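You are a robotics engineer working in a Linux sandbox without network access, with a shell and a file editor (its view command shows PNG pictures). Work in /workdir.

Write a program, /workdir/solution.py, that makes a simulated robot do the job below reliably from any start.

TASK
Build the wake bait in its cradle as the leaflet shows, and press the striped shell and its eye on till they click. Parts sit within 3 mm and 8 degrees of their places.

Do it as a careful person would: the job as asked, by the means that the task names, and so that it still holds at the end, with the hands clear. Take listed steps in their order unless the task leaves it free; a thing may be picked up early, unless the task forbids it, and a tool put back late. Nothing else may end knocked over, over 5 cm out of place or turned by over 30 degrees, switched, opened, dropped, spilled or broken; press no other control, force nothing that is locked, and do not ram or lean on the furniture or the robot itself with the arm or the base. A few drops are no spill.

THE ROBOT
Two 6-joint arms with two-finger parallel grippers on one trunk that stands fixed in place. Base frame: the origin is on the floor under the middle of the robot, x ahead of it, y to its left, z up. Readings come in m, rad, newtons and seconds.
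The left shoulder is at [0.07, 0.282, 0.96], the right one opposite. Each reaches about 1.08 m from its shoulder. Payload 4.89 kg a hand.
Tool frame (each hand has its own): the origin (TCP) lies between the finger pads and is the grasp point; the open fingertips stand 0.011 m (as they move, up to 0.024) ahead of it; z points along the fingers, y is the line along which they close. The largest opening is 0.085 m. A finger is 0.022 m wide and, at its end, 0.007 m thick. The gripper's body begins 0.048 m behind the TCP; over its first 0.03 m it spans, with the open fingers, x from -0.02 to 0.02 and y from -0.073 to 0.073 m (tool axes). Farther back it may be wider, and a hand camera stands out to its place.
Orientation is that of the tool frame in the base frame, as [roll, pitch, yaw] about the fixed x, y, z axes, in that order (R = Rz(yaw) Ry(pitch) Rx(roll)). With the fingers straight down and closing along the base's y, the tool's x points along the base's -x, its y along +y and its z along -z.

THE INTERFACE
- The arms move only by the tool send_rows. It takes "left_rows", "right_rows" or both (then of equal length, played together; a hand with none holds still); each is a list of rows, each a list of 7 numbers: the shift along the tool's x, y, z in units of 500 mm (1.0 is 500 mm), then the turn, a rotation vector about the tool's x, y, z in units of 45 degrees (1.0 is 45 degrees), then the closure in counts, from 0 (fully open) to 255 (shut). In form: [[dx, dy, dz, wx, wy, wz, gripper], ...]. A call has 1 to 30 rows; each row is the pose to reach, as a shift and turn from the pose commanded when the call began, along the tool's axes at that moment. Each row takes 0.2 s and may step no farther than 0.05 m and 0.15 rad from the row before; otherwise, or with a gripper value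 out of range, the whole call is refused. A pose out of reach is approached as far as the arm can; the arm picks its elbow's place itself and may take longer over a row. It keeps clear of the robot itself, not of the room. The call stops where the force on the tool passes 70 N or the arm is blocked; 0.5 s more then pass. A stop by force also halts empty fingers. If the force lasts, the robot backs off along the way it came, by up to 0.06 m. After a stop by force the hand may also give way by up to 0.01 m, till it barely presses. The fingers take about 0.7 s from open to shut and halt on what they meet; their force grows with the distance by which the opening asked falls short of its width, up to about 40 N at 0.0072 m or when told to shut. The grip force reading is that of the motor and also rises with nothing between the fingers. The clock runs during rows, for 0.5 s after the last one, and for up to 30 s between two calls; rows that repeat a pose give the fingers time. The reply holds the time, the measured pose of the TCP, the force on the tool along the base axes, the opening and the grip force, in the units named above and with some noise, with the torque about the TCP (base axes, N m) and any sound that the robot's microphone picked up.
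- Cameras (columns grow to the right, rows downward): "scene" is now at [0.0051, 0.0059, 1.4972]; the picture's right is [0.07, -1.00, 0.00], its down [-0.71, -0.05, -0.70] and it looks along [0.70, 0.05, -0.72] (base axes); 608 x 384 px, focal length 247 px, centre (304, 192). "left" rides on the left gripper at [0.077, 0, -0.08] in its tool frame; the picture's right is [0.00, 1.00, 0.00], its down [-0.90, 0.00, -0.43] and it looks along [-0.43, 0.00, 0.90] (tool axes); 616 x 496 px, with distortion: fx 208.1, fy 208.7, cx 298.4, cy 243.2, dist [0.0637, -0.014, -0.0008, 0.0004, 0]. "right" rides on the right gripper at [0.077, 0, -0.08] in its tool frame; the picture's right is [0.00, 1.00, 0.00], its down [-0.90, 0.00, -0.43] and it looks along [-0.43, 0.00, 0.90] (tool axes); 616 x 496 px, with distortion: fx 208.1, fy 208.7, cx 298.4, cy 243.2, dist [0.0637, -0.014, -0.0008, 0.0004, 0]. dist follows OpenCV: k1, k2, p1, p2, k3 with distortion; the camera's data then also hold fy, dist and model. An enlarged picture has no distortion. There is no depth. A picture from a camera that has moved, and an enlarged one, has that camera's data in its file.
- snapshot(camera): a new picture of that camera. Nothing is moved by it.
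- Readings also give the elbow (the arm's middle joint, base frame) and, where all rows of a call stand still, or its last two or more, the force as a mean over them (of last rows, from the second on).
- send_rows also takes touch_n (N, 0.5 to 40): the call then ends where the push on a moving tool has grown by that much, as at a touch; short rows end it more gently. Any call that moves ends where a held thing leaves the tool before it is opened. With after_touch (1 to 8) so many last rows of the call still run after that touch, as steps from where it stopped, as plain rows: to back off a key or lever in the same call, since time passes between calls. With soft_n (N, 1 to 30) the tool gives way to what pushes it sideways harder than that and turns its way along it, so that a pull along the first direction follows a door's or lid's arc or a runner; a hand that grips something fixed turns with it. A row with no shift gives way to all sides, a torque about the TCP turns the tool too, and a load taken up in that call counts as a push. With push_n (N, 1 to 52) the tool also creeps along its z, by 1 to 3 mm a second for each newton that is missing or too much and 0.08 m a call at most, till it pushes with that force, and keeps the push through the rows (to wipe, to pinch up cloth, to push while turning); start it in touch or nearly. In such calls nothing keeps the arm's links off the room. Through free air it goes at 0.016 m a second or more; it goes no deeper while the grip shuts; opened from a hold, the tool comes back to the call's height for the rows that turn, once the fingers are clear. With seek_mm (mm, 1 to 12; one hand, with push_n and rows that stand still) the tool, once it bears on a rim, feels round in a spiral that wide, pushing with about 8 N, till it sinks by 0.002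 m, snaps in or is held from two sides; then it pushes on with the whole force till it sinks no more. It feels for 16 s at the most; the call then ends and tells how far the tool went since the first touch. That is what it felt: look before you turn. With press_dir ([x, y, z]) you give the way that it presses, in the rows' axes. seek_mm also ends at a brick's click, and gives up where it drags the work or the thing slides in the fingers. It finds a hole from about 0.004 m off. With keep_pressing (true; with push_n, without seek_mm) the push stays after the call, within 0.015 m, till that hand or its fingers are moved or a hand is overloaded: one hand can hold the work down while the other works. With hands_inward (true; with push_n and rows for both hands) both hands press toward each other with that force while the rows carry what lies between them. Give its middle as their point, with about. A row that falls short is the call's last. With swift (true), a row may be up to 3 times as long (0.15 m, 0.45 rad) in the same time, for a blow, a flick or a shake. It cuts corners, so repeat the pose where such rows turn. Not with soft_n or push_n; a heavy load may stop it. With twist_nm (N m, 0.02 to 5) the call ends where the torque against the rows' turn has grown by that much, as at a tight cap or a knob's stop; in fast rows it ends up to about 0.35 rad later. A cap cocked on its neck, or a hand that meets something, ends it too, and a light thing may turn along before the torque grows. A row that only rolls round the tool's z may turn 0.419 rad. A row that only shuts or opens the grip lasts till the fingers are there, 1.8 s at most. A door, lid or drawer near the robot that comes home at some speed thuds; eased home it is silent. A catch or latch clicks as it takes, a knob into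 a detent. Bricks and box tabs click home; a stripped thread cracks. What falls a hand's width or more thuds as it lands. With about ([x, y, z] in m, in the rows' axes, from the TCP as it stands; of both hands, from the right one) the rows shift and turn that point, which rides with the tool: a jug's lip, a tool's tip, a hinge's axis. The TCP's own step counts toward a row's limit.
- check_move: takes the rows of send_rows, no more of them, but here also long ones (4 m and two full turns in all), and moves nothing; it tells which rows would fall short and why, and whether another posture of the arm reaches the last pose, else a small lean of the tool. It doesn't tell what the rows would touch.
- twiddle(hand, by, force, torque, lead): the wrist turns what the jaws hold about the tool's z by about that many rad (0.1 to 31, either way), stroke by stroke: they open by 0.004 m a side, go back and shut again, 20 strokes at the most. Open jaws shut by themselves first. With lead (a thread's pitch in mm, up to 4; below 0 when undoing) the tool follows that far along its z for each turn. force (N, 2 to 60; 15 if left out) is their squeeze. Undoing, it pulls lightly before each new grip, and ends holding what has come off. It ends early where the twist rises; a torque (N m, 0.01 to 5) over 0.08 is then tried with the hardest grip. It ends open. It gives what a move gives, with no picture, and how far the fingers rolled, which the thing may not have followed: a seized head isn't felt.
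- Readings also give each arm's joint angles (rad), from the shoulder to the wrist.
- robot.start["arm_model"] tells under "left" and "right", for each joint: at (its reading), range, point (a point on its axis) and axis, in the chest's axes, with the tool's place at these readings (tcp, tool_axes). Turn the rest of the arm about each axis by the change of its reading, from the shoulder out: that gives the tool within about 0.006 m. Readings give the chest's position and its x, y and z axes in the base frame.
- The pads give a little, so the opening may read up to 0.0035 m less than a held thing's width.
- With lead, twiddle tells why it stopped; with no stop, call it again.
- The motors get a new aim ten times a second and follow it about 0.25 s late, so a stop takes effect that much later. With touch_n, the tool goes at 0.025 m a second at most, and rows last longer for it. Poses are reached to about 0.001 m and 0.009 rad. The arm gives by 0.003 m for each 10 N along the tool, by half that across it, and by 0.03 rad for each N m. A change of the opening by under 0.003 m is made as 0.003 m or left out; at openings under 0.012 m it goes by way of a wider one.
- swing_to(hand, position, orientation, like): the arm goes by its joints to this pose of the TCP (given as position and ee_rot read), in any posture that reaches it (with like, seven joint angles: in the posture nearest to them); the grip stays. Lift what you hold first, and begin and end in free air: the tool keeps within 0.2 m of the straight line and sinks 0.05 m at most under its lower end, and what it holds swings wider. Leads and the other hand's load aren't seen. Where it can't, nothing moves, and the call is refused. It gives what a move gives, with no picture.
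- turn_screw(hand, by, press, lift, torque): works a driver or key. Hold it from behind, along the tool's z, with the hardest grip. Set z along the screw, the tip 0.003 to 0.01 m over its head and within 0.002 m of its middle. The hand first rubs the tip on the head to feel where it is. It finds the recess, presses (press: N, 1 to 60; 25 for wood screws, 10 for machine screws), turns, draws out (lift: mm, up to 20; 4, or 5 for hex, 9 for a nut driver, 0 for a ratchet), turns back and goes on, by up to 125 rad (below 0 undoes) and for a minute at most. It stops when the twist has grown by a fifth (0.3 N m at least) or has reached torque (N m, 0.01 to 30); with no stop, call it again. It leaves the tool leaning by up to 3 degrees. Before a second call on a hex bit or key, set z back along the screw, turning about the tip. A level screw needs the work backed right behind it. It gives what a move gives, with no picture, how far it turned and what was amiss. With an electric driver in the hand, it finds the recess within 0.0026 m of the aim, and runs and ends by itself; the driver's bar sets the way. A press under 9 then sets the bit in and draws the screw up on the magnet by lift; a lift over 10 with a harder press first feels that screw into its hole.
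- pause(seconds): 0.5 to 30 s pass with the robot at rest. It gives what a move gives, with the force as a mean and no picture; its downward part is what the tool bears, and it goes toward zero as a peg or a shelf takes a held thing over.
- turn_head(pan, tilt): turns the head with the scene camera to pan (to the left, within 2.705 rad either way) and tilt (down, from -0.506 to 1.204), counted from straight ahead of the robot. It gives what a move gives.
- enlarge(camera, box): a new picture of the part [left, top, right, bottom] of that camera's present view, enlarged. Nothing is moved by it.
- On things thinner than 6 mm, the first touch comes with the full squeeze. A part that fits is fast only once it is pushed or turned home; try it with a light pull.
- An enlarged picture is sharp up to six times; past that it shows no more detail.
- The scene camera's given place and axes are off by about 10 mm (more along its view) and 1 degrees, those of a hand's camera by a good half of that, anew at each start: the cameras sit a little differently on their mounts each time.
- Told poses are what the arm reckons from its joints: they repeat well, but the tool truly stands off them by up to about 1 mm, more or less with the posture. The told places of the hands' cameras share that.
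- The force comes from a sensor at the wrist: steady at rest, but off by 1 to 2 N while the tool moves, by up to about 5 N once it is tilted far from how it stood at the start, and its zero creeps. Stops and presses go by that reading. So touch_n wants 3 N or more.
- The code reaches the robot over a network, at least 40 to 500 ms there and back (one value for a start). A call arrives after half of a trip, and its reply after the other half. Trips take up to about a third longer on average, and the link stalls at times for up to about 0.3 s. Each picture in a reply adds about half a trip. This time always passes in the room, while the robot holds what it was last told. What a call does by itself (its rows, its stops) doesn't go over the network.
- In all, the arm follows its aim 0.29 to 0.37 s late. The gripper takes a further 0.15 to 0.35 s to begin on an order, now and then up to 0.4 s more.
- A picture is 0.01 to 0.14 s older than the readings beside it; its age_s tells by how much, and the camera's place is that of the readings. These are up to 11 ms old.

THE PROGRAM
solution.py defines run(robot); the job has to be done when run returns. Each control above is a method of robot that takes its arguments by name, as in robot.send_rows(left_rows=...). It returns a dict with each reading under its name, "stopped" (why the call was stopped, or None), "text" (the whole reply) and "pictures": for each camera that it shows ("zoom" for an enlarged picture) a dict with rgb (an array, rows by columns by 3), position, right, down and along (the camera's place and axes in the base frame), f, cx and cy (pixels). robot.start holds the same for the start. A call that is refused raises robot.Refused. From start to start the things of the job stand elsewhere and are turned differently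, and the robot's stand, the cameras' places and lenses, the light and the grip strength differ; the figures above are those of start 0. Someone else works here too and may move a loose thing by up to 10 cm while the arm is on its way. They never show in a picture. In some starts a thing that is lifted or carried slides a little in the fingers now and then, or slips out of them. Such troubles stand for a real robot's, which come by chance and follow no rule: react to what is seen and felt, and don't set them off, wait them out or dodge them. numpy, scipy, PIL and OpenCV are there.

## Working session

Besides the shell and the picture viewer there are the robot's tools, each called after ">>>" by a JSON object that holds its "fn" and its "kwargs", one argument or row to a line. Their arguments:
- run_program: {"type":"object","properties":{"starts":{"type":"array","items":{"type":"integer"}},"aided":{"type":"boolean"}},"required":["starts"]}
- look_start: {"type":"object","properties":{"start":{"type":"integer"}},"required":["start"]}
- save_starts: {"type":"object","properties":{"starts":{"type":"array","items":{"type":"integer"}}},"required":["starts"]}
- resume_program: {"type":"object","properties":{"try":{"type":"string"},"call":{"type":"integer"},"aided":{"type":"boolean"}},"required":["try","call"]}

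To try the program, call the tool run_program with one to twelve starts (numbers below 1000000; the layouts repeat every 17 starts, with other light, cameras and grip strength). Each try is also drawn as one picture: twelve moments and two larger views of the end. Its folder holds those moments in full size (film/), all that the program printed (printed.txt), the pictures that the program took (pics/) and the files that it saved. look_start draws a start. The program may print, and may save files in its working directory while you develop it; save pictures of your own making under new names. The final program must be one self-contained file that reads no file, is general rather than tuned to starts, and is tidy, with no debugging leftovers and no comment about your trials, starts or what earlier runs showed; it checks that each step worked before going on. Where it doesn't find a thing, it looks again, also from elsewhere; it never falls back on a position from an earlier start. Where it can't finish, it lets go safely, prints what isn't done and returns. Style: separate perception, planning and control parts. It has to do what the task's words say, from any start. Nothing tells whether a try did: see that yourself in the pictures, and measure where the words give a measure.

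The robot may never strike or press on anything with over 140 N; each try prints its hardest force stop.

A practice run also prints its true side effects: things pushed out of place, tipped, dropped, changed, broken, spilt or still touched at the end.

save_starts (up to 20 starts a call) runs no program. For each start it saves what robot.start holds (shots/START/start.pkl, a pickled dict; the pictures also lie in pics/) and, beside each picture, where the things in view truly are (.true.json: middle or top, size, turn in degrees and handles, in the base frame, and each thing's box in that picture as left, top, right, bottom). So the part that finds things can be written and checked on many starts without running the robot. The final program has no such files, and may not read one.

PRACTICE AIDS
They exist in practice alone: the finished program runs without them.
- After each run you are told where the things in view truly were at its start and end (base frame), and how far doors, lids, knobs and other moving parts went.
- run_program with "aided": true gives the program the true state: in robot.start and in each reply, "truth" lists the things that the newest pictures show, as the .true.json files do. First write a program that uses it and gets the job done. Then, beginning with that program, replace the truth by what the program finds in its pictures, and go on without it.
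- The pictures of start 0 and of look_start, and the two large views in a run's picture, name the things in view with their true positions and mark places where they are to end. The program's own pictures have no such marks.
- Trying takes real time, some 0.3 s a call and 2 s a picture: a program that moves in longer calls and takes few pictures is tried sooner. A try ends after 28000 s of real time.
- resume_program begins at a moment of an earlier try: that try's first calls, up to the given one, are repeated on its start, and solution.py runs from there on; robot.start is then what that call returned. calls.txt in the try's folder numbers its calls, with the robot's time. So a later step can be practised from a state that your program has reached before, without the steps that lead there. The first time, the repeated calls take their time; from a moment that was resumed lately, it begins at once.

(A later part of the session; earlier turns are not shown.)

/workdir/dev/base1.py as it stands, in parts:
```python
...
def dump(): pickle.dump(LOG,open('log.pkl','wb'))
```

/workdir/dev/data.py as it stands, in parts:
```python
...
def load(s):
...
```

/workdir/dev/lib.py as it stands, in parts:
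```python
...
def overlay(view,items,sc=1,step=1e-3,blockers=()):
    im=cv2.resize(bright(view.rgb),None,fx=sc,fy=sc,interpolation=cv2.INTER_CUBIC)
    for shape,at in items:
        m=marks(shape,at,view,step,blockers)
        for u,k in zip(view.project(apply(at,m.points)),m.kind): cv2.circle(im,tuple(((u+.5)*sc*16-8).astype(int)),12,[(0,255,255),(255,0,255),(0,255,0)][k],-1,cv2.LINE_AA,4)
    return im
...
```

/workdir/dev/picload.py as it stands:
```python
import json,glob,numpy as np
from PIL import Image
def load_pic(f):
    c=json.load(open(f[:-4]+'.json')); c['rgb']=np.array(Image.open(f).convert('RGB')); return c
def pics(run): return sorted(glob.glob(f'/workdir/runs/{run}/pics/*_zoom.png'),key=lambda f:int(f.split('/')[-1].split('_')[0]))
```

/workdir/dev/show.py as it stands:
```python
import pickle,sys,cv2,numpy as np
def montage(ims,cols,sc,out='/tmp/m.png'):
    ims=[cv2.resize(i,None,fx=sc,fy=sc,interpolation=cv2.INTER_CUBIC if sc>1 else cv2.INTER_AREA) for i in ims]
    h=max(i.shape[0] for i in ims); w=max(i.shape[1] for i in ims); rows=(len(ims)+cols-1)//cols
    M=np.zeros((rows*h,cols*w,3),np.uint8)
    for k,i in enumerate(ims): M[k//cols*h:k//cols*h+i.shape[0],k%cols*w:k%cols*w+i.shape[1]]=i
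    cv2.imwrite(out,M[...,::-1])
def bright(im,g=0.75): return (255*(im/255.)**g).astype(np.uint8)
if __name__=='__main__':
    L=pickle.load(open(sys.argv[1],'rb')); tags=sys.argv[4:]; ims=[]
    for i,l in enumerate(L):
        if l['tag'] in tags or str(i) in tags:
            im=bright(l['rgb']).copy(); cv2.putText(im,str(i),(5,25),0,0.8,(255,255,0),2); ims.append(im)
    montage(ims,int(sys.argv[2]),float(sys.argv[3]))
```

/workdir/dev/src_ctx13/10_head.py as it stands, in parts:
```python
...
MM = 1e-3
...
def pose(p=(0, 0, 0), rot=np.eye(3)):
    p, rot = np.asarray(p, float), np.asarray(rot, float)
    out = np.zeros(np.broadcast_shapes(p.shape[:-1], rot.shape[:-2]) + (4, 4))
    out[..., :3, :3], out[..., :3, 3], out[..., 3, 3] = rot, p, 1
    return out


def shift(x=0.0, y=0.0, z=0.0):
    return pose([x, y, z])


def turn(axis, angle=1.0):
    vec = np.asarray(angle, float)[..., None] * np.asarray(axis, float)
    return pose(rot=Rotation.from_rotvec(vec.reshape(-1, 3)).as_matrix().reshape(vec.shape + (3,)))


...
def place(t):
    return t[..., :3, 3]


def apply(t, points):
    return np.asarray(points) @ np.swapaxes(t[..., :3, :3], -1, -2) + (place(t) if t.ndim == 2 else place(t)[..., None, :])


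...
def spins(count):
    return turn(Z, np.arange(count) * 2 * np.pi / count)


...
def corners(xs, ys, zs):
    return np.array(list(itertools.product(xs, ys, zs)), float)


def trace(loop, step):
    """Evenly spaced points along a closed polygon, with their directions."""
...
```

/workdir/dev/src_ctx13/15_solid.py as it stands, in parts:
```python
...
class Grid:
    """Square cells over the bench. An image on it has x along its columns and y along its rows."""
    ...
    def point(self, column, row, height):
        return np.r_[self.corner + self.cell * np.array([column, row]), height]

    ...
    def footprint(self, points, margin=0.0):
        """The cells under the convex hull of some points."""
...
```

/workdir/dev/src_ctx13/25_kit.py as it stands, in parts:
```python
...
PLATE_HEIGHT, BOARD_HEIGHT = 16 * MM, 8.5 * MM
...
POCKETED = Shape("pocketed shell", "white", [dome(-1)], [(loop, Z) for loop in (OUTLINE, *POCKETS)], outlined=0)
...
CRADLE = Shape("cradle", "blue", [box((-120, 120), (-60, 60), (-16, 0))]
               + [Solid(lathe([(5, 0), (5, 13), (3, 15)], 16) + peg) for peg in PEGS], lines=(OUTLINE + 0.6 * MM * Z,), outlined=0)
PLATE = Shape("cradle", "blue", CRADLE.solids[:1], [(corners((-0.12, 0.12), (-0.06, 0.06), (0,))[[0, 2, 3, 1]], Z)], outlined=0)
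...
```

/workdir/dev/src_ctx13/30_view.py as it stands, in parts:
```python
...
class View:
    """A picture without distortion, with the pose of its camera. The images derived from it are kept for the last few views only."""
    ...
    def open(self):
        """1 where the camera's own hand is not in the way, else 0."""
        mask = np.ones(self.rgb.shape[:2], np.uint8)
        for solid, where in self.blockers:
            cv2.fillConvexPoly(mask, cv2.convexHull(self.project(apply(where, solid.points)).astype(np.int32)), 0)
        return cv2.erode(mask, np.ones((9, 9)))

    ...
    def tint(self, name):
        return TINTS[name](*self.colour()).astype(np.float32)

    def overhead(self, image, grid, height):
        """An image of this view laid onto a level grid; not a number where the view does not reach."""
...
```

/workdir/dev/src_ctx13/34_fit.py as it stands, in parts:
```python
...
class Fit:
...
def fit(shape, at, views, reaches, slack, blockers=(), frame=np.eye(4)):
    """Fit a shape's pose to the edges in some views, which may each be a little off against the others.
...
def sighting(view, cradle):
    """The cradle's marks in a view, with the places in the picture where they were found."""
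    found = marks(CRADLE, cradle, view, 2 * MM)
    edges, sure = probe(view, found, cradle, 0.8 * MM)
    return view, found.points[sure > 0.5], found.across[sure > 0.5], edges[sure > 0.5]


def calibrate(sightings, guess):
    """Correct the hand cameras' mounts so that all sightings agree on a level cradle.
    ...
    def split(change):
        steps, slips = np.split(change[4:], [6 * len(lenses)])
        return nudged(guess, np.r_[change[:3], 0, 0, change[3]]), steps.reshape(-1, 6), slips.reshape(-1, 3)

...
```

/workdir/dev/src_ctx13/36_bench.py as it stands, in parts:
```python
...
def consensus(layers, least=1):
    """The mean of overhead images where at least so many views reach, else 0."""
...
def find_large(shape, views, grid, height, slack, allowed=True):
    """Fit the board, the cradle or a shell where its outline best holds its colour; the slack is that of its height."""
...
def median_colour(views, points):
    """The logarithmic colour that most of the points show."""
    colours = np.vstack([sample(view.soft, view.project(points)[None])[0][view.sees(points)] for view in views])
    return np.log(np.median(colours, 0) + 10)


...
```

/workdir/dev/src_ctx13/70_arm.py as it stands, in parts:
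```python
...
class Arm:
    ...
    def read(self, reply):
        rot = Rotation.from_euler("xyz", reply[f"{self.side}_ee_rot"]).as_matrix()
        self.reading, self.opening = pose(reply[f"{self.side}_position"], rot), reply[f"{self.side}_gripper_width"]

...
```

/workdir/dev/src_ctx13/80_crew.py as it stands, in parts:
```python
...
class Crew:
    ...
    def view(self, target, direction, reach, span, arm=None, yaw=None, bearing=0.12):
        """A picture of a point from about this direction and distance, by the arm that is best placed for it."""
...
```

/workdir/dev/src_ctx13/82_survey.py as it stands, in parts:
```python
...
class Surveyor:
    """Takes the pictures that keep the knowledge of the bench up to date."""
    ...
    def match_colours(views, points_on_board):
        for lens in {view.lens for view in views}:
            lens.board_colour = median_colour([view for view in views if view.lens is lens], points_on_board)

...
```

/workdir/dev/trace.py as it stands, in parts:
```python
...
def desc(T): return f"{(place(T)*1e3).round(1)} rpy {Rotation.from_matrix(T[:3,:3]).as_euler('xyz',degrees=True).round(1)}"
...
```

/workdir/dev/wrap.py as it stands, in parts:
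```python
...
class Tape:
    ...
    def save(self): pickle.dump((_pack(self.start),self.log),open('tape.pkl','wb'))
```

View /workdir/dev/m.png

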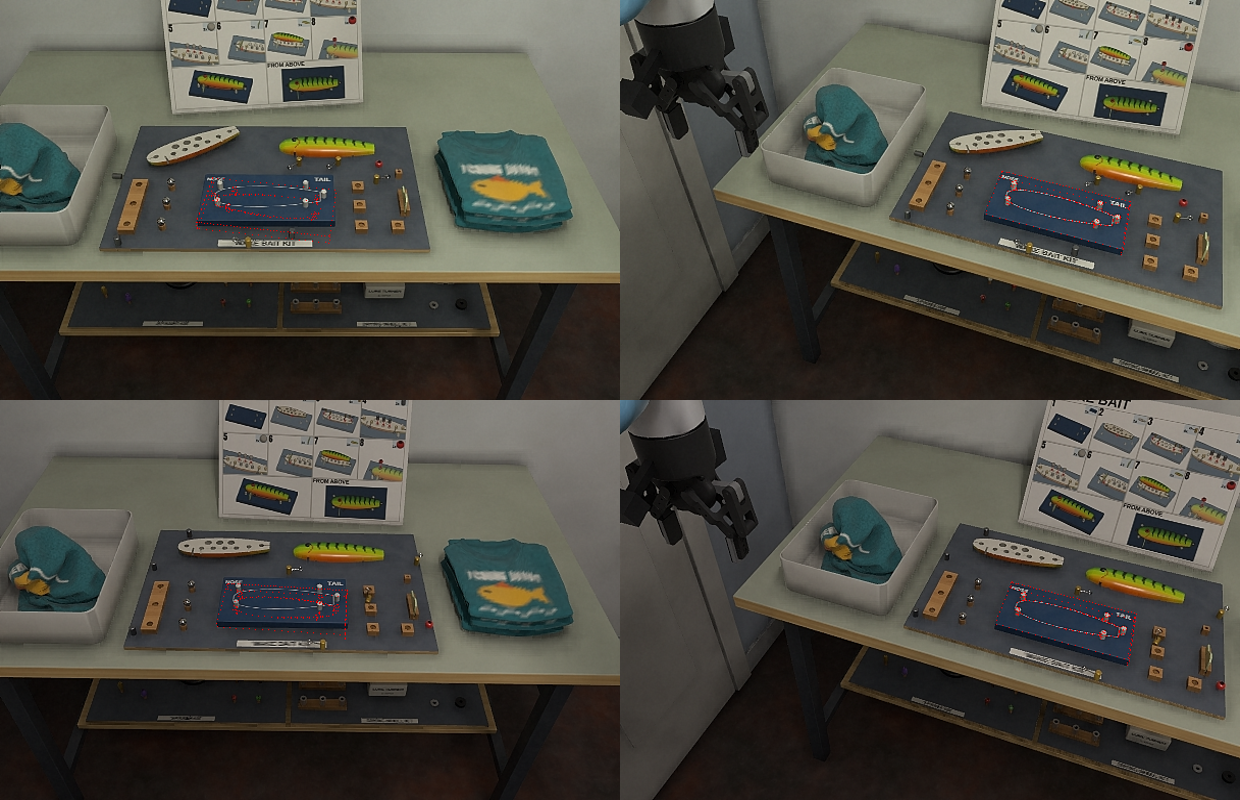

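```bash
cd /workdir; cat dev/trace.py; cat dev/record.py; cat dev/lib.py; ls dev | tr '\n' ' '; df -h . | tail -1; nproc
```

```text
import pickle,copy,os,time,traceback,sys,resource
np.set_printoptions(precision=2,suppress=True,linewidth=190)
def desc(T): return f"{(place(T)*1e3).round(1)} rpy {Rotation.from_matrix(T[:3,:3]).as_euler('xyz',degrees=True).round(1)}"
def _pack(r):
    r=dict(r)
    if 'pictures' in r: r['pictures']={k:dict(p,rgb=cv2.imencode('.png',p['rgb'],[cv2.IMWRITE_PNG_COMPRESSION,1])[1]) for k,p in r['pictures'].items()}
    return r
def _unpack(r):
    r=dict(r)
    if 'pictures' in r: r['pictures']={k:dict(p,rgb=cv2.imdecode(p['rgb'],cv2.IMREAD_COLOR)) for k,p in r['pictures'].items()}
    return r
class EndOfTape(BaseException): pass
def read_tape(path):
    with open(path,'rb') as f:
        while True:
            try: yield pickle.load(f)
            except EOFError: return
class Tape:
    def __init__(self,robot,path=None,upto=10**9):
        self.robot=robot; self.n=0; self.upto=upto if path else 0; self.Refused=getattr(robot,'Refused',RuntimeError)
        self.old=read_tape(path) if path else None
        self.start=_unpack(next(self.old)) if path else robot.start
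        self.out=open('tape.pkl','wb') if robot else None; self.put(_pack(self.start)); self.last=self.start; self.truth=[]; self.clock=0
    def put(self,x):
        if self.out: pickle.dump(x,self.out); self.out.flush()
    def __getattr__(self,name):
        def call(**kw):
            self.n+=1
            if self.n<=self.upto:
                e=next(self.old,None)
                if e is None: raise EndOfTape('end')
                if e[0]!=name: raise EndOfTape(f'call {self.n}: {name} but tape has {e[0]}')
                self.put(e); r=_unpack(e[2])
            elif self.robot is None: raise EndOfTape('upto')
            else:
                r=getattr(self.robot,name)(**kw); self.put((name,kw,_pack(r)))
            self.last=r; self.clock=r.get('clock',self.clock)
            if name=='enlarge': self.truth=r.get('truth',[])
            if r.get('heard'): note('   heard',r['heard'])
            if r.get('stopped') and 'as was asked' not in r['stopped']: note('   STOPPED',r['stopped'])
            return r
        return call
class G: tape=None; f=None; job=None; hook=None
def note(*a):
    print(f'[{G.tape.n:4d} {time.process_time():5.0f}]',*a,file=G.f,flush=True)
_fit=fit; KEYS=(SLUG,BALL,HANGER,EYE,LIP)
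def fit(shape,at,views,reaches,slack,*a,**k):
    r=_fit(shape,at,views,reaches,slack,*a,**k); who=sys._getframe(1).f_code.co_name
    if who in('approach','refit_base','confirm','hand_over'):
        note('   fit',who,shape.name,'%.2f'%r.support,'moved',desc(inv(at)@r.pose) if who!='approach' else (place(r.pose)-place(at))*1e3,tnear(r) if shape in KEYS else '')
        if G.hook: G.hook(who,shape,at,views,r,a,k)
    return r
_in_hand=in_hand
def in_hand(shape,held,tool,view,*a):
    r=_in_hand(shape,held,tool,view,*a); h=inv(tool)@r.pose
    note('   in hand',shape.name,'%.2f'%r.support,desc(h),'change',(place(h)-place(held))*1e3,np.degrees(rotvec(h@inv(held))).round(1),tnear(r))
    if G.hook: G.hook('in_hand',shape,tool@held,[view],r,(),{})
    return r
_find_large=find_large
def find_large(shape,*a,**k):
    r=_find_large(shape,*a,**k); note('   large',shape.name,'%.2f'%r.support,desc(r.pose)); return r
_close_up=close_up
def close_up(kind,views,spot,floor):
    r=_close_up(kind,views,spot,floor)
    note('   close',(spot*1e3).round(),*(['%s %.2f/%.2f=%.3f %s'%(r.shape.name,r.likeness,r.support,r.promise,desc(r.pose)),tnear(r)] if r else [kind[0].name,'nothing']))
    return r
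def tnear(r):
    c=apply(r.pose,[0.012,0,0]) if r.shape is HANGER else place(r.pose)
    T=[(np.linalg.norm(c-t['centre']),t) for t in G.tape.truth if r.shape.name.split()[0] in t['name']]
    if not T: return ''
    e,t=min(T,key=lambda x:x[0]); return 'TRUE e%.1f t%s'%(e*1e3,t.get('tilt')) if e<0.015 else 'false'
_calibrate=calibrate
def calibrate(s,g):
    r=_calibrate(s,g); note('   calibrated',len(s),desc(r[0]),'%.2f'%(r[1]*1e3)); return r
def lean(T): return 'lean %d/%d yaw %d'%(np.degrees(np.arcsin(T[2,0].clip(-1,1))),np.degrees(np.arcsin(T[2,1].clip(-1,1))),np.degrees(heading(T@DOWN)))
def short(x):
    if isinstance(x,Arm): return x.side
    if isinstance(x,Step): return '<'+x.name+'>'
    if isinstance(x,Fit): return f'{x.shape.name}@{(place(x.pose)*1e3).round()}'
    if isinstance(x,Stance): return f'({lean(x.tool)} w{x.width*1e3:.0f} o{x.opening*1e3:.0f})'
    if isinstance(x,Route): return 'route['+' '.join(['LR'[x.hand]]+[k+short(v) for k,v in(('pick',x.pick),('put',x.put)) if v]+(['HANDOVER'] if x.handover else []))+']'
    if isinstance(x,(float,np.floating)): return '%.2f'%x
    if isinstance(x,tuple): return '('+' '.join(map(short,x))+')'
    if isinstance(x,np.ndarray) and x.shape==(3,): return str((x*1e3).round())
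    return '' if isinstance(x,(np.ndarray,list,Load)) else str(x)[:30]
def spy(cls,name,after=None,before=True):
    f=getattr(cls,name)
    def g(self,*a,**k):
        if before: note(name,*map(short,a))
        try: r=f(self,*a,**k)
        except Trouble as e:
            if before: note('!!',name,type(e).__name__,e)
            raise
        except Exception:
            if before: note('!! EXC',name,traceback.format_exc())
            raise
        if after: after(self,a,r)
        return r
    setattr(cls,name,g)
def truths(names=None):
    return ' | '.join(f"{t['name'].split()[-1]} {t['centre']} y{t.get('yaw')} t{t.get('tilt')}" for t in G.tape.truth if names is None or any(n in t['name'] for n in names))
for n in('pick','set_down','rake','drag','hand_over','insert','press','write_off'): spy(Fitter,n)
for n in('calibrate','find_board','find_again','inspect'): spy(Surveyor,n)
spy(Surveyor,'take_stock',lambda s,a,r:note('   missing',[(k.name,s.bench.missing(k)) for k in PINCHES if s.bench.missing(k)],'rss',resource.getrusage(0).ru_maxrss//1000))
for n in('from_bench','from_hand','rake','drag'): spy(Planner,n,lambda s,a,r,n=n:note('   plan',n,*map(short,a[:1]),short(r)),False)
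def _low(s,a,r):
    b=G.job.bench; t='   lower touch %s F %s'%(r,G.tape.last.get(s.side+'_ft_force'))
    if s.load: st=b.pending()[0]; t+=' part-seat %s'%(apply(inv(b.lure),place(s.tool@s.load.held))*1e3-apply(inv(b.lure),place(b.seat(st)))*1e3)
    else: t+=' tip z %.1f'%((s.tool[2,3]-tip_reach(0)-b.lure[2,3])*1e3)
    note(t)
spy(Arm,'lower',_low,False)
spy(Arm,'feel',lambda s,a,r:r and sys._getframe(2).f_code.co_name!='lower' and note('   touched',(place(s.tool)-place(a[0]))*1e3),False)
spy(Arm,'push',lambda s,a,r:note('   push',a,G.tape.last.get(s.side+'_ft_force'),'z %.1f'%((s.tool[2,3]-tip_reach(0)-G.job.bench.lure[2,3])*1e3)),False)
spy(Arm,'jaws',lambda s,a,r:a[0]<0.085 and note('   jaws %.1f -> %.1f'%(a[0]*1e3,s.opening*1e3)),False)
spy(Surveyor,'hints',lambda s,a,r:r and note('   hints',' '.join('%s%.2f'%(h.shape.name[0],h.promise) for h in r[:30])),False)
_adv=Job.advance
def _adv2(s,st):
    try: _adv(s,st)
    except Trouble as e:
        if 'no hand' in str(e) or 'there is no' in str(e): note('!!',e)
        raise
    except Exception: note('!! EXC',traceback.format_exc()); raise
Job.advance=_adv2
spy(Job,'__init__',lambda s,a,r:setattr(G,'job',s),False)
spy(Bench,'build',lambda s,a,r:note('BUILT',a[0].name),False)
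_run=run
def run(robot,path=None,upto=10**9):
    if robot is not None and os.path.exists('/workdir/dev/resume.txt'):
        path,upto=open('/workdir/dev/resume.txt').read().split(); path=f'/workdir/runs/{path}/tape.pkl'; upto=int(upto)
    G.f=open('trace.txt','w') if robot is not None else sys.stdout; G.tape=Tape(robot,path,upto)
    try: _run(G.tape)
    except Exception: traceback.print_exc(); traceback.print_exc(file=G.f)
    note('end clock',G.tape.clock); print('calls',G.tape.n,'cpu %.0f'%time.process_time(),'clock',G.tape.clock,'rss',resource.getrusage(0).ru_maxrss//1000)
_refit=refit
def refit(shape,at,views,*a,**k):
    r=_refit(shape,at,views,*a,**k); who=sys._getframe(1).f_code.co_name
    if who in('sits','confirm'):
        note('   fit',who,shape.name,'%.2f'%r.support,'moved',desc(inv(at)@r.pose),tnear(r) if shape in KEYS else '')
        if G.hook: G.hook(who,shape,at,views,r,a,{})
    return r
# records perception inputs for offline work
def _pv(v): return dict(n=v.n,camera=v.camera,colour=v.lens.board_colour.copy(),tool=v.blockers[0][1],opening=v.opening)
def _pb(b,full=False): return dict(cradle=b.cradle,lure=b.lure,board=b.board,fixed=(b.fixed*1e3).astype(np.float16) if 0 else (b.fixed.astype(np.float32) if full else None),built=[s.name for s in b.built],clicked=[s.name for s in b.clicked],loose=[(p.shape.name,p.pose,p.support) for p in b.loose])
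_SN={id(v):k for k,v in list(globals().items()) if isinstance(v,Shape)}
def _rec(what,views,**k):
    with open(globals().get('LOGPATH','log.pkl'),'ab') as f: pickle.dump(dict(what=what,n=G.tape.n,views=[_pv(v) for v in views],**k),f)
_look=Arm.look
def _look2(self,*a):
    v=_look(self,*a); v.n=G.tape.n; v.opening=self.opening; return v
Arm.look=_look2
_mb=Surveyor.map_bench
def _mb2(self,views):
    b=_pb(self.bench); r=_mb(self,views); _rec('sweep',views,bench=b,after=_pb(self.bench,True)); return r
Surveyor.map_bench=_mb2
_id=Surveyor.identify
def _id2(self,kind,views,spot):
    _rec('close',views,bench=_pb(self.bench),kind=_SN[id(kind[0])],spot=spot); return _id(self,kind,views,spot)
Surveyor.identify=_id2
def _hook(who,shape,at,views,r,a,k):
    if who!='close': _rec(who,views,shape=_SN[id(shape)],at=at,pose=r.pose,support=r.support,bench=_pb(G.job.bench))
G.hook=_hook
"""offline library: current src + loaders of run logs"""
import sys,os,glob,pickle,time
exec(''.join(open(f).read() for f in sorted(glob.glob('/workdir/src/*.py'))))
sys.path.insert(0,'/workdir/dev')
from show import montage,bright
np.set_printoptions(precision=2,suppress=True,linewidth=190)
def desc(T): return f"{(place(T)*1e3).round(1)} rpy {Rotation.from_matrix(T[:3,:3]).as_euler('xyz',degrees=True).round(1)}"
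def stream(path):
    with open(path,'rb') as f:
        while True:
            try: yield pickle.load(f)
            except (EOFError,pickle.UnpicklingError): return
@functools.lru_cache(maxsize=2)
def tape(run): return list(stream(f'/workdir/runs/{run}/tape.pkl'))
class Lens: correction=np.eye(4)
def mkview(run,l):
    r=tape(run)[l['n']][2]; p=r['pictures']['zoom']; c=l['camera']; L=Lens(); L.board_colour=l['colour']
    v=View(dict(p,rgb=cv2.imdecode(p['rgb'],cv2.IMREAD_COLOR),position=c[:3,3],right=c[:3,0],down=c[:3,1],along=c[:3,2]),L,hand_solids(l['tool'],l['opening']))
    v.tool=l['tool']; v.truth=r.get('truth',[]); v.n=l['n']; return v
BYNAME={s.name:s for s in PINCHES}; STEP={s.name:s for s in STEPS}
def mkbench(d):
    b=Bench(d['cradle']); b.lay_out(d['board']); b.lure=d['lure']; b.fixed=b.flat.copy() if d['fixed'] is None else d['fixed']
    b.built=[STEP[n] for n in d['built']]; b.clicked=[STEP[n] for n in d['clicked']]; b.loose=[Fit(BYNAME[n],P,s) for n,P,s in d['loose']]; return b
def records(run,what=None,ns=None):
    for r in stream(f'/workdir/runs/{run}/log.pkl'):
        if (what is None or r['what'] in what) and (ns is None or r['n'] in ns):
            r['views']=[mkview(run,l) for l in r['views']]; r['run']=run; r['truth']=T=[]
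            for v in r['views']:
                for t in v.truth:
                    if all(t['name']!=o['name'] or np.linalg.norm(np.subtract(t['centre'],o['centre']))>0.004 for o in T): T.append(t)
            for k in('shape','kind'):
                if k in r: r[k]=globals()[r[k]]
            yield r
def centre(shape,at): return apply(at,[0.012,0,0]) if shape is HANGER else place(at)
def terr(shape,at,truth):
    T=[(np.linalg.norm(centre(shape,at)-t['centre']),i) for i,t in enumerate(truth) if shape.name.split()[0] in t['name']]
    return (min(T)[0]*1e3,truth[min(T)[1]]) if T else (999,None)
def overlay(view,items,sc=1,step=1e-3,blockers=()):
    im=cv2.resize(bright(view.rgb),None,fx=sc,fy=sc,interpolation=cv2.INTER_CUBIC)
    for shape,at in items:
        m=marks(shape,at,view,step,blockers)
        for u,k in zip(view.project(apply(at,m.points)),m.kind): cv2.circle(im,tuple(((u+.5)*sc*16-8).astype(int)),12,[(0,255,255),(255,0,255),(0,255,0)][k],-1,cv2.LINE_AA,4)
    return im
def logged(): return sorted(os.path.basename(os.path.dirname(p)) for p in glob.glob('/workdir/runs/*/log.pkl') if p>'/workdir/runs/027')
OLD=[0,2,3,5,6,7,8,10,11,13,16]
def old(s):
    import json
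    d=pickle.load(open(f'/workdir/runs/{"024" if s!=8 else "023"}_start{s}/out.pkl','rb')); R=pickle.load(open('/workdir/dev/recal.pkl','rb'))[s]; L=[]
    for (c,b),c2 in zip(d['lens'],R[1]): l=Lens(); l.correction=c2; l.board_colour=b; L.append(l)
    def mk(l):
        c=l['told']; v=View(dict(l,position=c[:3,3],right=c[:3,0],down=c[:3,1],along=c[:3,2]),L[l['lens']],hand_solids(l['tool'],FULL_OPENING)); v.tool=l['tool']; return v
    V=[mk(l) for l in d['survey']]
    c,bo,fx,LL=pickle.load(open(f'/workdir/dev/bench{s}.pkl','rb'))
    pts=apply(bo,corners(np.linspace(-.16,.16,17),np.linspace(-.27,.27,28),(0,)))
    for l in L: l.board_colour=median_colour([v for v in V if v.lens is l],pts)
    th={}
    for cam in ('scene','right','left'):
        for t in json.load(open(f'/workdir/shots/{s}/pics/000_{cam}.true.json'))['things']: th[(t['name'],tuple(t['centre']))]=t
    T=list(th.values()); bench=dict(cradle=c,board=bo,lure=c@shift(z=SHELL_DEPTH),fixed=fx,built=[],clicked=[],loose=[(n,P,1) for n,P in LL if 'shell' in n])
    out=[dict(what='sweep',run=f'old{s}',n=0,views=V,truth=T,bench=dict(bench,loose=[]),after=bench)]
    for i,(t,ls) in enumerate(d['close']):
        sh=[x for x in PINCHES if x.name in t['name']][0]; spot=np.array(t['centre'])
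        if sh is HANGER:
            P=[P for n,P in LL if n=='hanger' and np.linalg.norm(centre(HANGER,P)-spot)<0.008]
            spot=place(P[0]) if P else spot
        out.append(dict(what='close',run=f'old{s}',n=i,views=[mk(l) for l in ls],truth=T,bench=bench,kind=sh,spot=spot))
    return out
def everything(what):
    for s in OLD: yield from (r for r in old(s) if r['what'] in what)
    for run in logged(): yield from records(run,what)
base0.py base1.py bench0.pkl bench10.pkl bench11.pkl bench13.pkl bench16.pkl bench2.pkl bench3.pkl bench5.pkl bench6.pkl bench7.pkl bench8.pkl benches.py boards.pkl build.py c1.py caldata.pkl casts.pkl casts.py close0.pkl close10.pkl close11.pkl close13.pkl close16.pkl close2.pkl close3.pkl close5.pkl close6.pkl close7.pkl close8.pkl data.py e1.py e2.py e3.py ed.py end.png endview.py fits.py fl.py harvest.py lib.py m.png mc.py meas.py mem.py mkbench.py mont.py off.py old_src picload.py plib.py recal.pkl recal.py record.py replay.py show.py src_ctx10 src_ctx11 src_ctx12 src_ctx13 src_ctx4 src_ctx5 src_ctx7 src_ctx8 src_ctx9 state1.pkl trace.py truths.py v.py wrap.py x0.py x1.py x10.py x11.py x12.py x2.py x3.py x4.py x5.py x6.py x7.py x8.py x9.py y1.py /dev/vda        252G   14G   68G  17% /
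2
```

```bash
cd /workdir; cat > dev/plain.py <<'E'
"""views of a plain (untraced) run, calibrated offline"""
exec(open('/workdir/dev/plib.py').read())
from picload import *
class L2:
    def __init__(s): s.correction=np.eye(4); s.board_colour=np.zeros(3,np.float32)
def plain(run,first,cr):
    fs=pics(run); Ls=[L2(),L2()]; seen=[]
    for k,L in enumerate(Ls):
        for f in fs[first+1+7*k:first+7+7*k]:
            v=View(load_pic(f),L); L.board_colour=median_colour([v],apply(cr,trace(corners((-0.15, 0.15), (-0.09, 0.09), (-PLATE_HEIGHT,))[[0, 2, 3, 1]],5*MM)[0]))
            fd=find_large(CRADLE,[v],Grid(place(cr),.3,2*MM),cr[2,3],20)
            if fd.support>.55: seen.append(sighting(v,fd.pose))
    cradle,sc=calibrate(seen,cr)
    Surveyor.match_colours([s[0] for s in seen],apply(cradle,trace(corners((-0.14, 0.14), (-0.08, 0.08), (-PLATE_HEIGHT,))[[0, 2, 3, 1]],5*MM)[0]))
    return Ls,cradle
def pview(run,n,L): return View(load_pic(f'/workdir/runs/{run}/pics/{n:03d}_zoom.png'),L)
E
python3 - <<'E'
exec(open('/workdir/dev/plain.py').read())
run='036_start111'
Ls,cr=plain(run,2,pose([.786,.075,.7645])@turn(Z,-np.pi/2)); print(desc(cr))
ns=[189,192,194,196,198,200,202,205,207,209,211,213,215,217,219,222,224,227]
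out={}
for n in ns:
    s=[fit(PLATE,cr,[pview(run,n,L)],(0.8,),(0.3,0.3,0.3,.1,.1,.1)).support for L in Ls]; out[n]=s; print(n,np.round(s,2),place(pview(run,n,Ls[0]).told).round(2))
pickle.dump(([(L.correction,L.board_colour) for L in Ls],cr),open('/workdir/dev/c111.pkl','wb'))
E
```

```text
[786.2  75.6 765.1] rpy [  0.   0. -90.]
189 [0.15 0.24] [0.88 0.07 1.03]
192 [0.26 0.11] [0.76 0.18 1.  ]
194 [0.39 0.09] [ 0.76 -0.04  0.99]
196 [0. 0.] [0.7  0.36 1.05]
198 [0. 0.] [0.84 0.36 1.05]
200 [0.2 0.2] [0.99 0.36 1.06]
202 [0.25 0.29] [0.99 0.21 1.06]
205 [0.39 0.26] [0.85 0.21 1.06]
207 [0.64 0.02] [0.71 0.21 1.05]
209 [0.54 0.12] [0.7  0.07 1.06]
211 [0.56 0.44] [0.85 0.07 1.05]
213 [0.17 0.14] [0.99 0.07 1.05]
215 [0.23 0.07] [ 0.95 -0.05  1.05]
217 [0.56 0.28] [ 0.85 -0.08  1.06]
219 [0.73 0.23] [ 0.7  -0.08  1.05]
222 [0.73 0.1 ] [ 0.7  -0.22  1.06]
224 [0.94 0.02] [ 0.81 -0.2   1.05]
227 [0. 0.] [ 0.99 -0.21  1.05]
```

```bash
cd /workdir; cat > dev/t1.py <<'E'
exec(open('/workdir/dev/plain.py').read())
run='036_start111'
cs,cr=pickle.load(open('/workdir/dev/c111.pkl','rb')); L=L2(); L.correction,L.board_colour=cs[0]
close=[pview(run,n,L) for n in(189,192,194)]; sweep=[pview(run,n,L) for n in[196,198,200,202,205,207,209,211,213,215,217,219,222,224,227]]
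def guess(shape,tint,views,grid,height,allowed=True):
    colour = consensus(view.overhead(view.tint(tint), grid, height) for view in views)
    body = shape.solids[0].points
    stencil, turns, scores = Grid((0, 0), (np.ptp(body) // grid.cell // 1.5 + 6) * grid.cell, grid.cell), spins(90)[:45], []
    for at in turns:
        inside, grown = (stencil.footprint(apply(at, body), margin) for margin in (0, 15 * MM))
        kernel = inside / inside.sum() - 0.7 * (grown & ~inside) / (grown & ~inside).sum()
        scores.append(cv2.filter2D(colour, -1, kernel, borderType=cv2.BORDER_CONSTANT) * allowed)
    i, row, column = np.unravel_index(np.argmax(scores), np.shape(scores))
    return pose(grid.point(column, row, height)) @ turns[i], np.max(scores)
for views in(close,sweep):
  for h in(0.766,0.782):
    g,s=guess(POCKETED,'white',views,Grid((.85,.08),.16,2*MM),h); print(desc(g),s)
    for fl in spins(2):
        for roll in np.arange(-3,4)*.3:
            t=time.time(); f=fit(POCKETED,g@fl@turn(X,roll),views,(12,6,3,1.5,.8),(20,20,15,12,12,10))
            if f.support>.3: print('  %.1f %.2f'%(roll,f.support),desc(f.pose),'%.2fs'%(time.time()-t))
E
python3 dev/t1.py
```

```text
[862.  86. 766.] rpy [ 0.  0. 92.] 0.37077594
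  0.9 0.30 [861.   83.6 772.5] rpy [46.3  0.7 92.5] 0.10s
  -0.9 0.33 [862.   86.7 769.7] rpy [-43.3  -1.6 -88.1] 0.11s
  -0.6 0.49 [860.4  86.6 767.1] rpy [-26.9   0.7 -89. ] 0.10s
  -0.3 0.49 [860.4  86.7 767.1] rpy [-26.7   0.7 -89. ] 0.11s
  0.0 0.48 [860.5  86.7 767.3] rpy [-26.3   0.7 -89. ] 0.11s
[996.  68. 782.] rpy [ 0.  0. 88.] 0.46724877Traceback (most recent call last):
  File "/workdir/dev/t1.py", line 20, in <module>
    t=time.time(); f=fit(POCKETED,g@fl@turn(X,roll),views,(12,6,3,1.5,.8),(20,20,15,12,12,10))
                     ~~~^^^^^^^^^^^^^^^^^^^^^^^^^^^^^^^^^^^^^^^^^^^^^^^^^^^^^^^^^^^^^^^^^^^^^^
  File "<string>", line 670, in fit
  File "<string>", line 590, in marks
    return _nx.concatenate(arrs, 0, dtype=dtype, casting=casting)
           ~~~~~~~~~~~~~~~^^^^^^^^^^^^^^^^^^^^^^^^^^^^^^^^^^^^^^^
ValueError: need at least one array to concatenate
```

```bash
cd /workdir; python3 - <<'E'
exec(open('/workdir/dev/t1.py').read().split('for views in')[0])
g=pose([.862,.086,.766])@turn(Z,np.radians(-88))
R=[]
for roll in(-.3,-.6,-.75,-.9):
  for dz in(0,.008,.016):
    f=fit(POCKETED,shift(z=dz)@g@turn(X,roll),close,(12,6,3,1.5,.8),(20,20,15,12,12,10)); print(roll,dz,'%.2f'%f.support,desc(f.pose)); R.append(f)
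f=max(R,key=lambda f:f.support)
Image.fromarray(np.hstack([overlay(v,[(POCKETED,f.pose)])[:,60:560] for v in close])).save('dev/m.png')
E
```

```text
-0.3 0 0.49 [860.4  86.7 767.1] rpy [-26.7   0.7 -89. ]
-0.3 0.008 0.46 [860.4  86.9 767.7] rpy [-26.4   0.7 -89. ]
-0.3 0.016 0.45 [860.8  86.9 770.7] rpy [-24.1   0.4 -89. ]
-0.6 0 0.49 [860.4  86.6 767.1] rpy [-26.9   0.7 -89. ]
-0.6 0.008 0.97 [862.8  86.8 774.4] rpy [-40.5   0.9 -89.1]
-0.6 0.016 0.97 [862.8  86.8 774.5] rpy [-40.5   0.9 -89.1]
-0.75 0 0.49 [860.4  86.7 767.3] rpy [-27.    0.6 -89. ]
-0.75 0.008 0.97 [862.8  86.8 774.4] rpy [-40.5   0.9 -89.1]
-0.75 0.016 0.97 [862.8  86.8 774.5] rpy [-40.5   0.9 -89.1]
-0.9 0 0.33 [862.   86.7 769.7] rpy [-43.3  -1.6 -88.1]
-0.9 0.008 0.97 [862.8  86.8 774.4] rpy [-40.5   0.9 -89.1]
-0.9 0.016 0.97 [862.8  86.8 774.5] rpy [-40.5   0.9 -89.1]
```

View /workdir/dev/m.png

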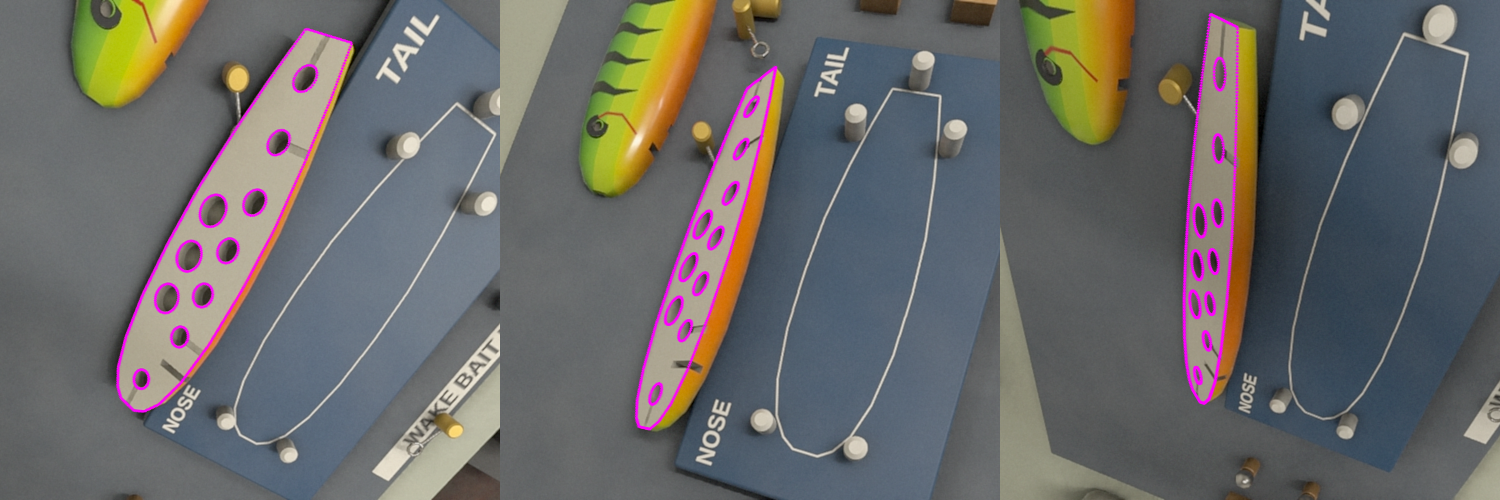

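```bash
cd /workdir; for s in "pocketed shell" "striped shell" "board"; do grep -h "large $s" runs/03[1-4]*/trace.txt | awk -v s="$s" '{for(i=1;i<=NF;i++) if($i ~ /^[01]\.[0-9][0-9]$/){print $i; break}}' | sort -n | tr '\n' ' '; echo; echo; done; grep -h "large striped" runs/03[1-4]*/trace.txt | sort -k7 | head -12; grep -h "fit approach striped\|fit confirm striped\|fit confirm pock" runs/03[1-4]*/trace.txt | cut -c1-130 | sort -k8 | head -40
```

```text
0.69 0.74 0.74 0.83 0.85 0.87 0.93 0.93 0.93 0.96 0.97 0.98 0.98 0.98 0.99 0.99 0.99 0.99 0.99 0.99 0.99 0.99 0.99 0.99 0.99 1.00 1.00 1.00 1.00 1.00 

0.74 0.75 0.75 0.75 0.76 0.76 0.76 0.76 0.77 0.77 0.77 0.77 0.77 0.78 0.78 0.78 0.79 0.79 0.80 0.80 0.80 0.80 0.80 0.81 0.81 0.81 0.81 0.81 0.82 0.82 0.82 0.82 0.82 0.83 0.83 0.83 0.83 0.83 0.83 0.83 0.84 0.84 0.84 0.84 0.84 0.84 0.84 0.84 0.84 0.84 0.84 0.84 0.84 0.84 0.84 0.84 0.84 0.85 0.85 0.85 0.85 0.85 0.85 0.85 0.85 0.86 0.86 0.86 0.86 0.86 0.86 0.87 0.88 0.88 0.89 0.89 0.90 0.90 0.91 0.91 0.92 0.92 0.92 0.93 0.94 0.94 0.94 0.94 0.94 0.95 0.95 0.95 0.95 0.95 0.97 

0.93 0.96 0.96 0.96 0.97 0.97 0.97 0.97 0.98 0.98 0.98 0.99 0.99 0.99 0.99 0.99 0.99 0.99 0.99 0.99 0.99 0.99 1.00 1.00 1.00 1.00 

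[  69    14]    large striped shell 0.74 [ 867.3 -122.5  749.4] rpy [ -0.2   0.1 -93.7]
[ 680   369]    large striped shell 0.75 [ 850.9 -143.4  748.2] rpy [ -0.4  -0.3 -95.3]
[  69    11]    large striped shell 0.75 [ 867.  -123.   749.1] rpy [ -0.3  -0.1 -93.8]
[  69    11]    large striped shell 0.75 [ 867.3 -122.7  749.6] rpy [ -0.2   0.  -93.7]
[ 340   123]    large striped shell 0.76 [ 850.9 -143.4  748.3] rpy [ -0.5  -0.3 -95.3]
[  72    11]    large striped shell 0.76 [940.6 -35.3 748.8] rpy [ -0.3  -0.1 -92.1]
[  70    11]    large striped shell 0.76 [941.8 -33.6 749. ] rpy [ -0.2   0.1 -92. ]
[ 850   505]    large striped shell 0.77 [ 850.8 -143.4  748.3] rpy [ -0.5  -0.3 -95.3]
[ 510   238]    large striped shell 0.77 [ 850.9 -143.3  748.2] rpy [ -0.5  -0.3 -95.3]
[  69    13]    large striped shell 0.77 [889.3 -85.4 748.2] rpy [ -0.2  -0.1 -92.1]
[  71    14]    large striped shell 0.77 [939.9  15.3 748.8] rpy [ -0.1  -0.  -92. ]
[  71    11]    large striped shell 0.77 [940.   15.1 749.2] rpy [ -0.1  -0.  -92. ]
[ 174    73]    fit confirm pocketed shell 0.04 moved [-0.5  0.3  1.2] rpy [-0.6  0.8  0. ] 
[ 555   172]    fit confirm striped shell 0.14 moved [ 0.1 -0.  -0.3] rpy [-0.7 -0.5  0.3] 
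[ 406   101]    fit confirm striped shell 0.14 moved [ 0.7 -0.2 -0.1] rpy [ 3.  -0.  -0.2] 
[ 538   169]    fit confirm striped shell 0.14 moved [-0.1 -0.  -0.3] rpy [ 0.7 -0.9  0.4] 
[ 486   135]    fit confirm striped shell 0.15 moved [ 0.8  0.5 -0.4] rpy [ 1.6  0.6 -0.1] 
[ 563   138]    fit confirm striped shell 0.15 moved [-0.3 -0.2  0.4] rpy [-1.6 -0.2 -0. ] 
[ 451   105]    fit confirm striped shell 0.16 moved [ 0.6  0.  -0. ] rpy [ 0.5 -0.1  0.3] 
[ 419    99]    fit confirm striped shell 0.16 moved [ 0.6 -0.  -0.2] rpy [-0.8  0.2  0.3] 
[ 799   209]    fit confirm striped shell 0.16 moved [0.  0.1 0.3] rpy [ 1.1 -0.4 -0.2] 
[ 401    87]    fit confirm striped shell 0.17 moved [ 0.1 -0.3 -0.4] rpy [-2.7  0.2  0.7] 
[ 453   114]    fit confirm striped shell 0.18 moved [-0.6  0.  -0.3] rpy [-2.7  0.1  0.1] 
[ 433    92]    fit confirm striped shell 0.19 moved [ 0.7  0.1 -0.7] rpy [-0.7  0.1  0.1] 
[ 437   111]    fit confirm striped shell 0.19 moved [ 0.9  0.5 -0.2] rpy [ 2.4  0.3 -0.6] 
[ 594   167]    fit confirm striped shell 0.19 moved [-0.1  0.5 -0.3] rpy [-0.9 -0.1  0. ] 
[ 435   137]    fit confirm striped shell 0.19 moved [0.1 0.2 0.6] rpy [-0.6  0.  -0.3] 
[ 547   136]    fit confirm striped shell 0.20 moved [0.6 0.  0.2] rpy [ 3.1 -0.1 -0.6] 
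[ 578   164]    fit confirm striped shell 0.23 moved [-0.1  0.1 -0.4] rpy [1.3 0.5 0.2] 
[ 656   175]    fit confirm striped shell 0.24 moved [ 0.2  0.9 -0.2] rpy [-1.3  1.2  1.9] 
[ 821   202]    fit confirm striped shell 0.24 moved [-0.1  1.  -1. ] rpy [-0.   1.4  1.5] 
[ 611   169]    fit confirm striped shell 0.24 moved [-0.5  0.7 -0.2] rpy [-2.1  0.1  1. ] 
[ 686   180]    fit confirm striped shell 0.25 moved [ 0.   0.8 -1.2] rpy [-0.7  2.3  1.9] 
[ 956   224]    fit confirm striped shell 0.25 moved [ 0.1  0.8 -1.1] rpy [-2.   2.   1.9] 
[ 866   210]    fit confirm striped shell 0.25 moved [ 0.1  1.  -1. ] rpy [-1.2  2.   1.8] 
[ 896   214]    fit confirm striped shell 0.25 moved [ 0.1  1.2 -0.9] rpy [-1.  2.  2.] 
[ 971   226]    fit confirm striped shell 0.25 moved [-0.2  0.8 -1.3] rpy [-0.4  2.7  1.6] 
[ 791   197]    fit confirm striped shell 0.27 moved [-0.3  1.1 -1.4] rpy [-1.6  2.3  2.1] 
[ 716   185]    fit confirm striped shell 0.28 moved [ 0.   1.3 -1.7] rpy [-0.7  3.4  2.3] 
[ 806   200]    fit confirm striped shell 0.29 moved [ 0.1  1.2 -0.3] rpy [-0.7  2.   2.6] 
[ 761   192]    fit confirm striped shell 0.29 moved [-0.   0.9 -1.1] rpy [-1.2  2.6  2.4] 
[ 626   171]    fit confirm striped shell 0.29 moved [-0.1  1.2 -1.4] rpy [-0.7  2.8  2.4] 
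[ 671   177]    fit confirm striped shell 0.29 moved [-0.1  1.3 -1.2] rpy [-1.8  2.6  2.3] 
[ 926   219]    fit confirm striped shell 0.30 moved [ 0.1  1.2 -1.1] rpy [-0.5  2.6  2.6] 
[ 701   182]    fit confirm striped shell 0.30 moved [ 0.3  1.2 -0.4] rpy [-0.2  1.9  2.7] 
[ 911   217]    fit confirm striped shell 0.30 moved [-0.2  1.1 -1. ] rpy [-1.8  2.1  2.4] 
[ 851   207]    fit confirm striped shell 0.30 moved [-0.3  0.9 -1.3] rpy [-3.5  2.9  2.5] 
[ 731   187]    fit confirm striped shell 0.30 moved [-0.3  1.1 -1.1] rpy [-2.   2.6  2.5] 
[ 941   222]    fit confirm striped shell 0.31 moved [ 0.1  1.  -1.8] rpy [-1.9  3.6  2.4] 
[ 746   189]    fit confirm striped shell 0.31 moved [ 0.1  1.1 -0.4] rpy [-0.6  2.1  2.7] 
[ 776   194]    fit confirm striped shell 0.31 moved [-0.1  1.  -0.9] rpy [-1.7  2.6  2.7] 
[ 881   212]    fit confirm striped shell 0.31 moved [-0.1  1.1 -1.3] rpy [-2.   2.8  2.6] 
```

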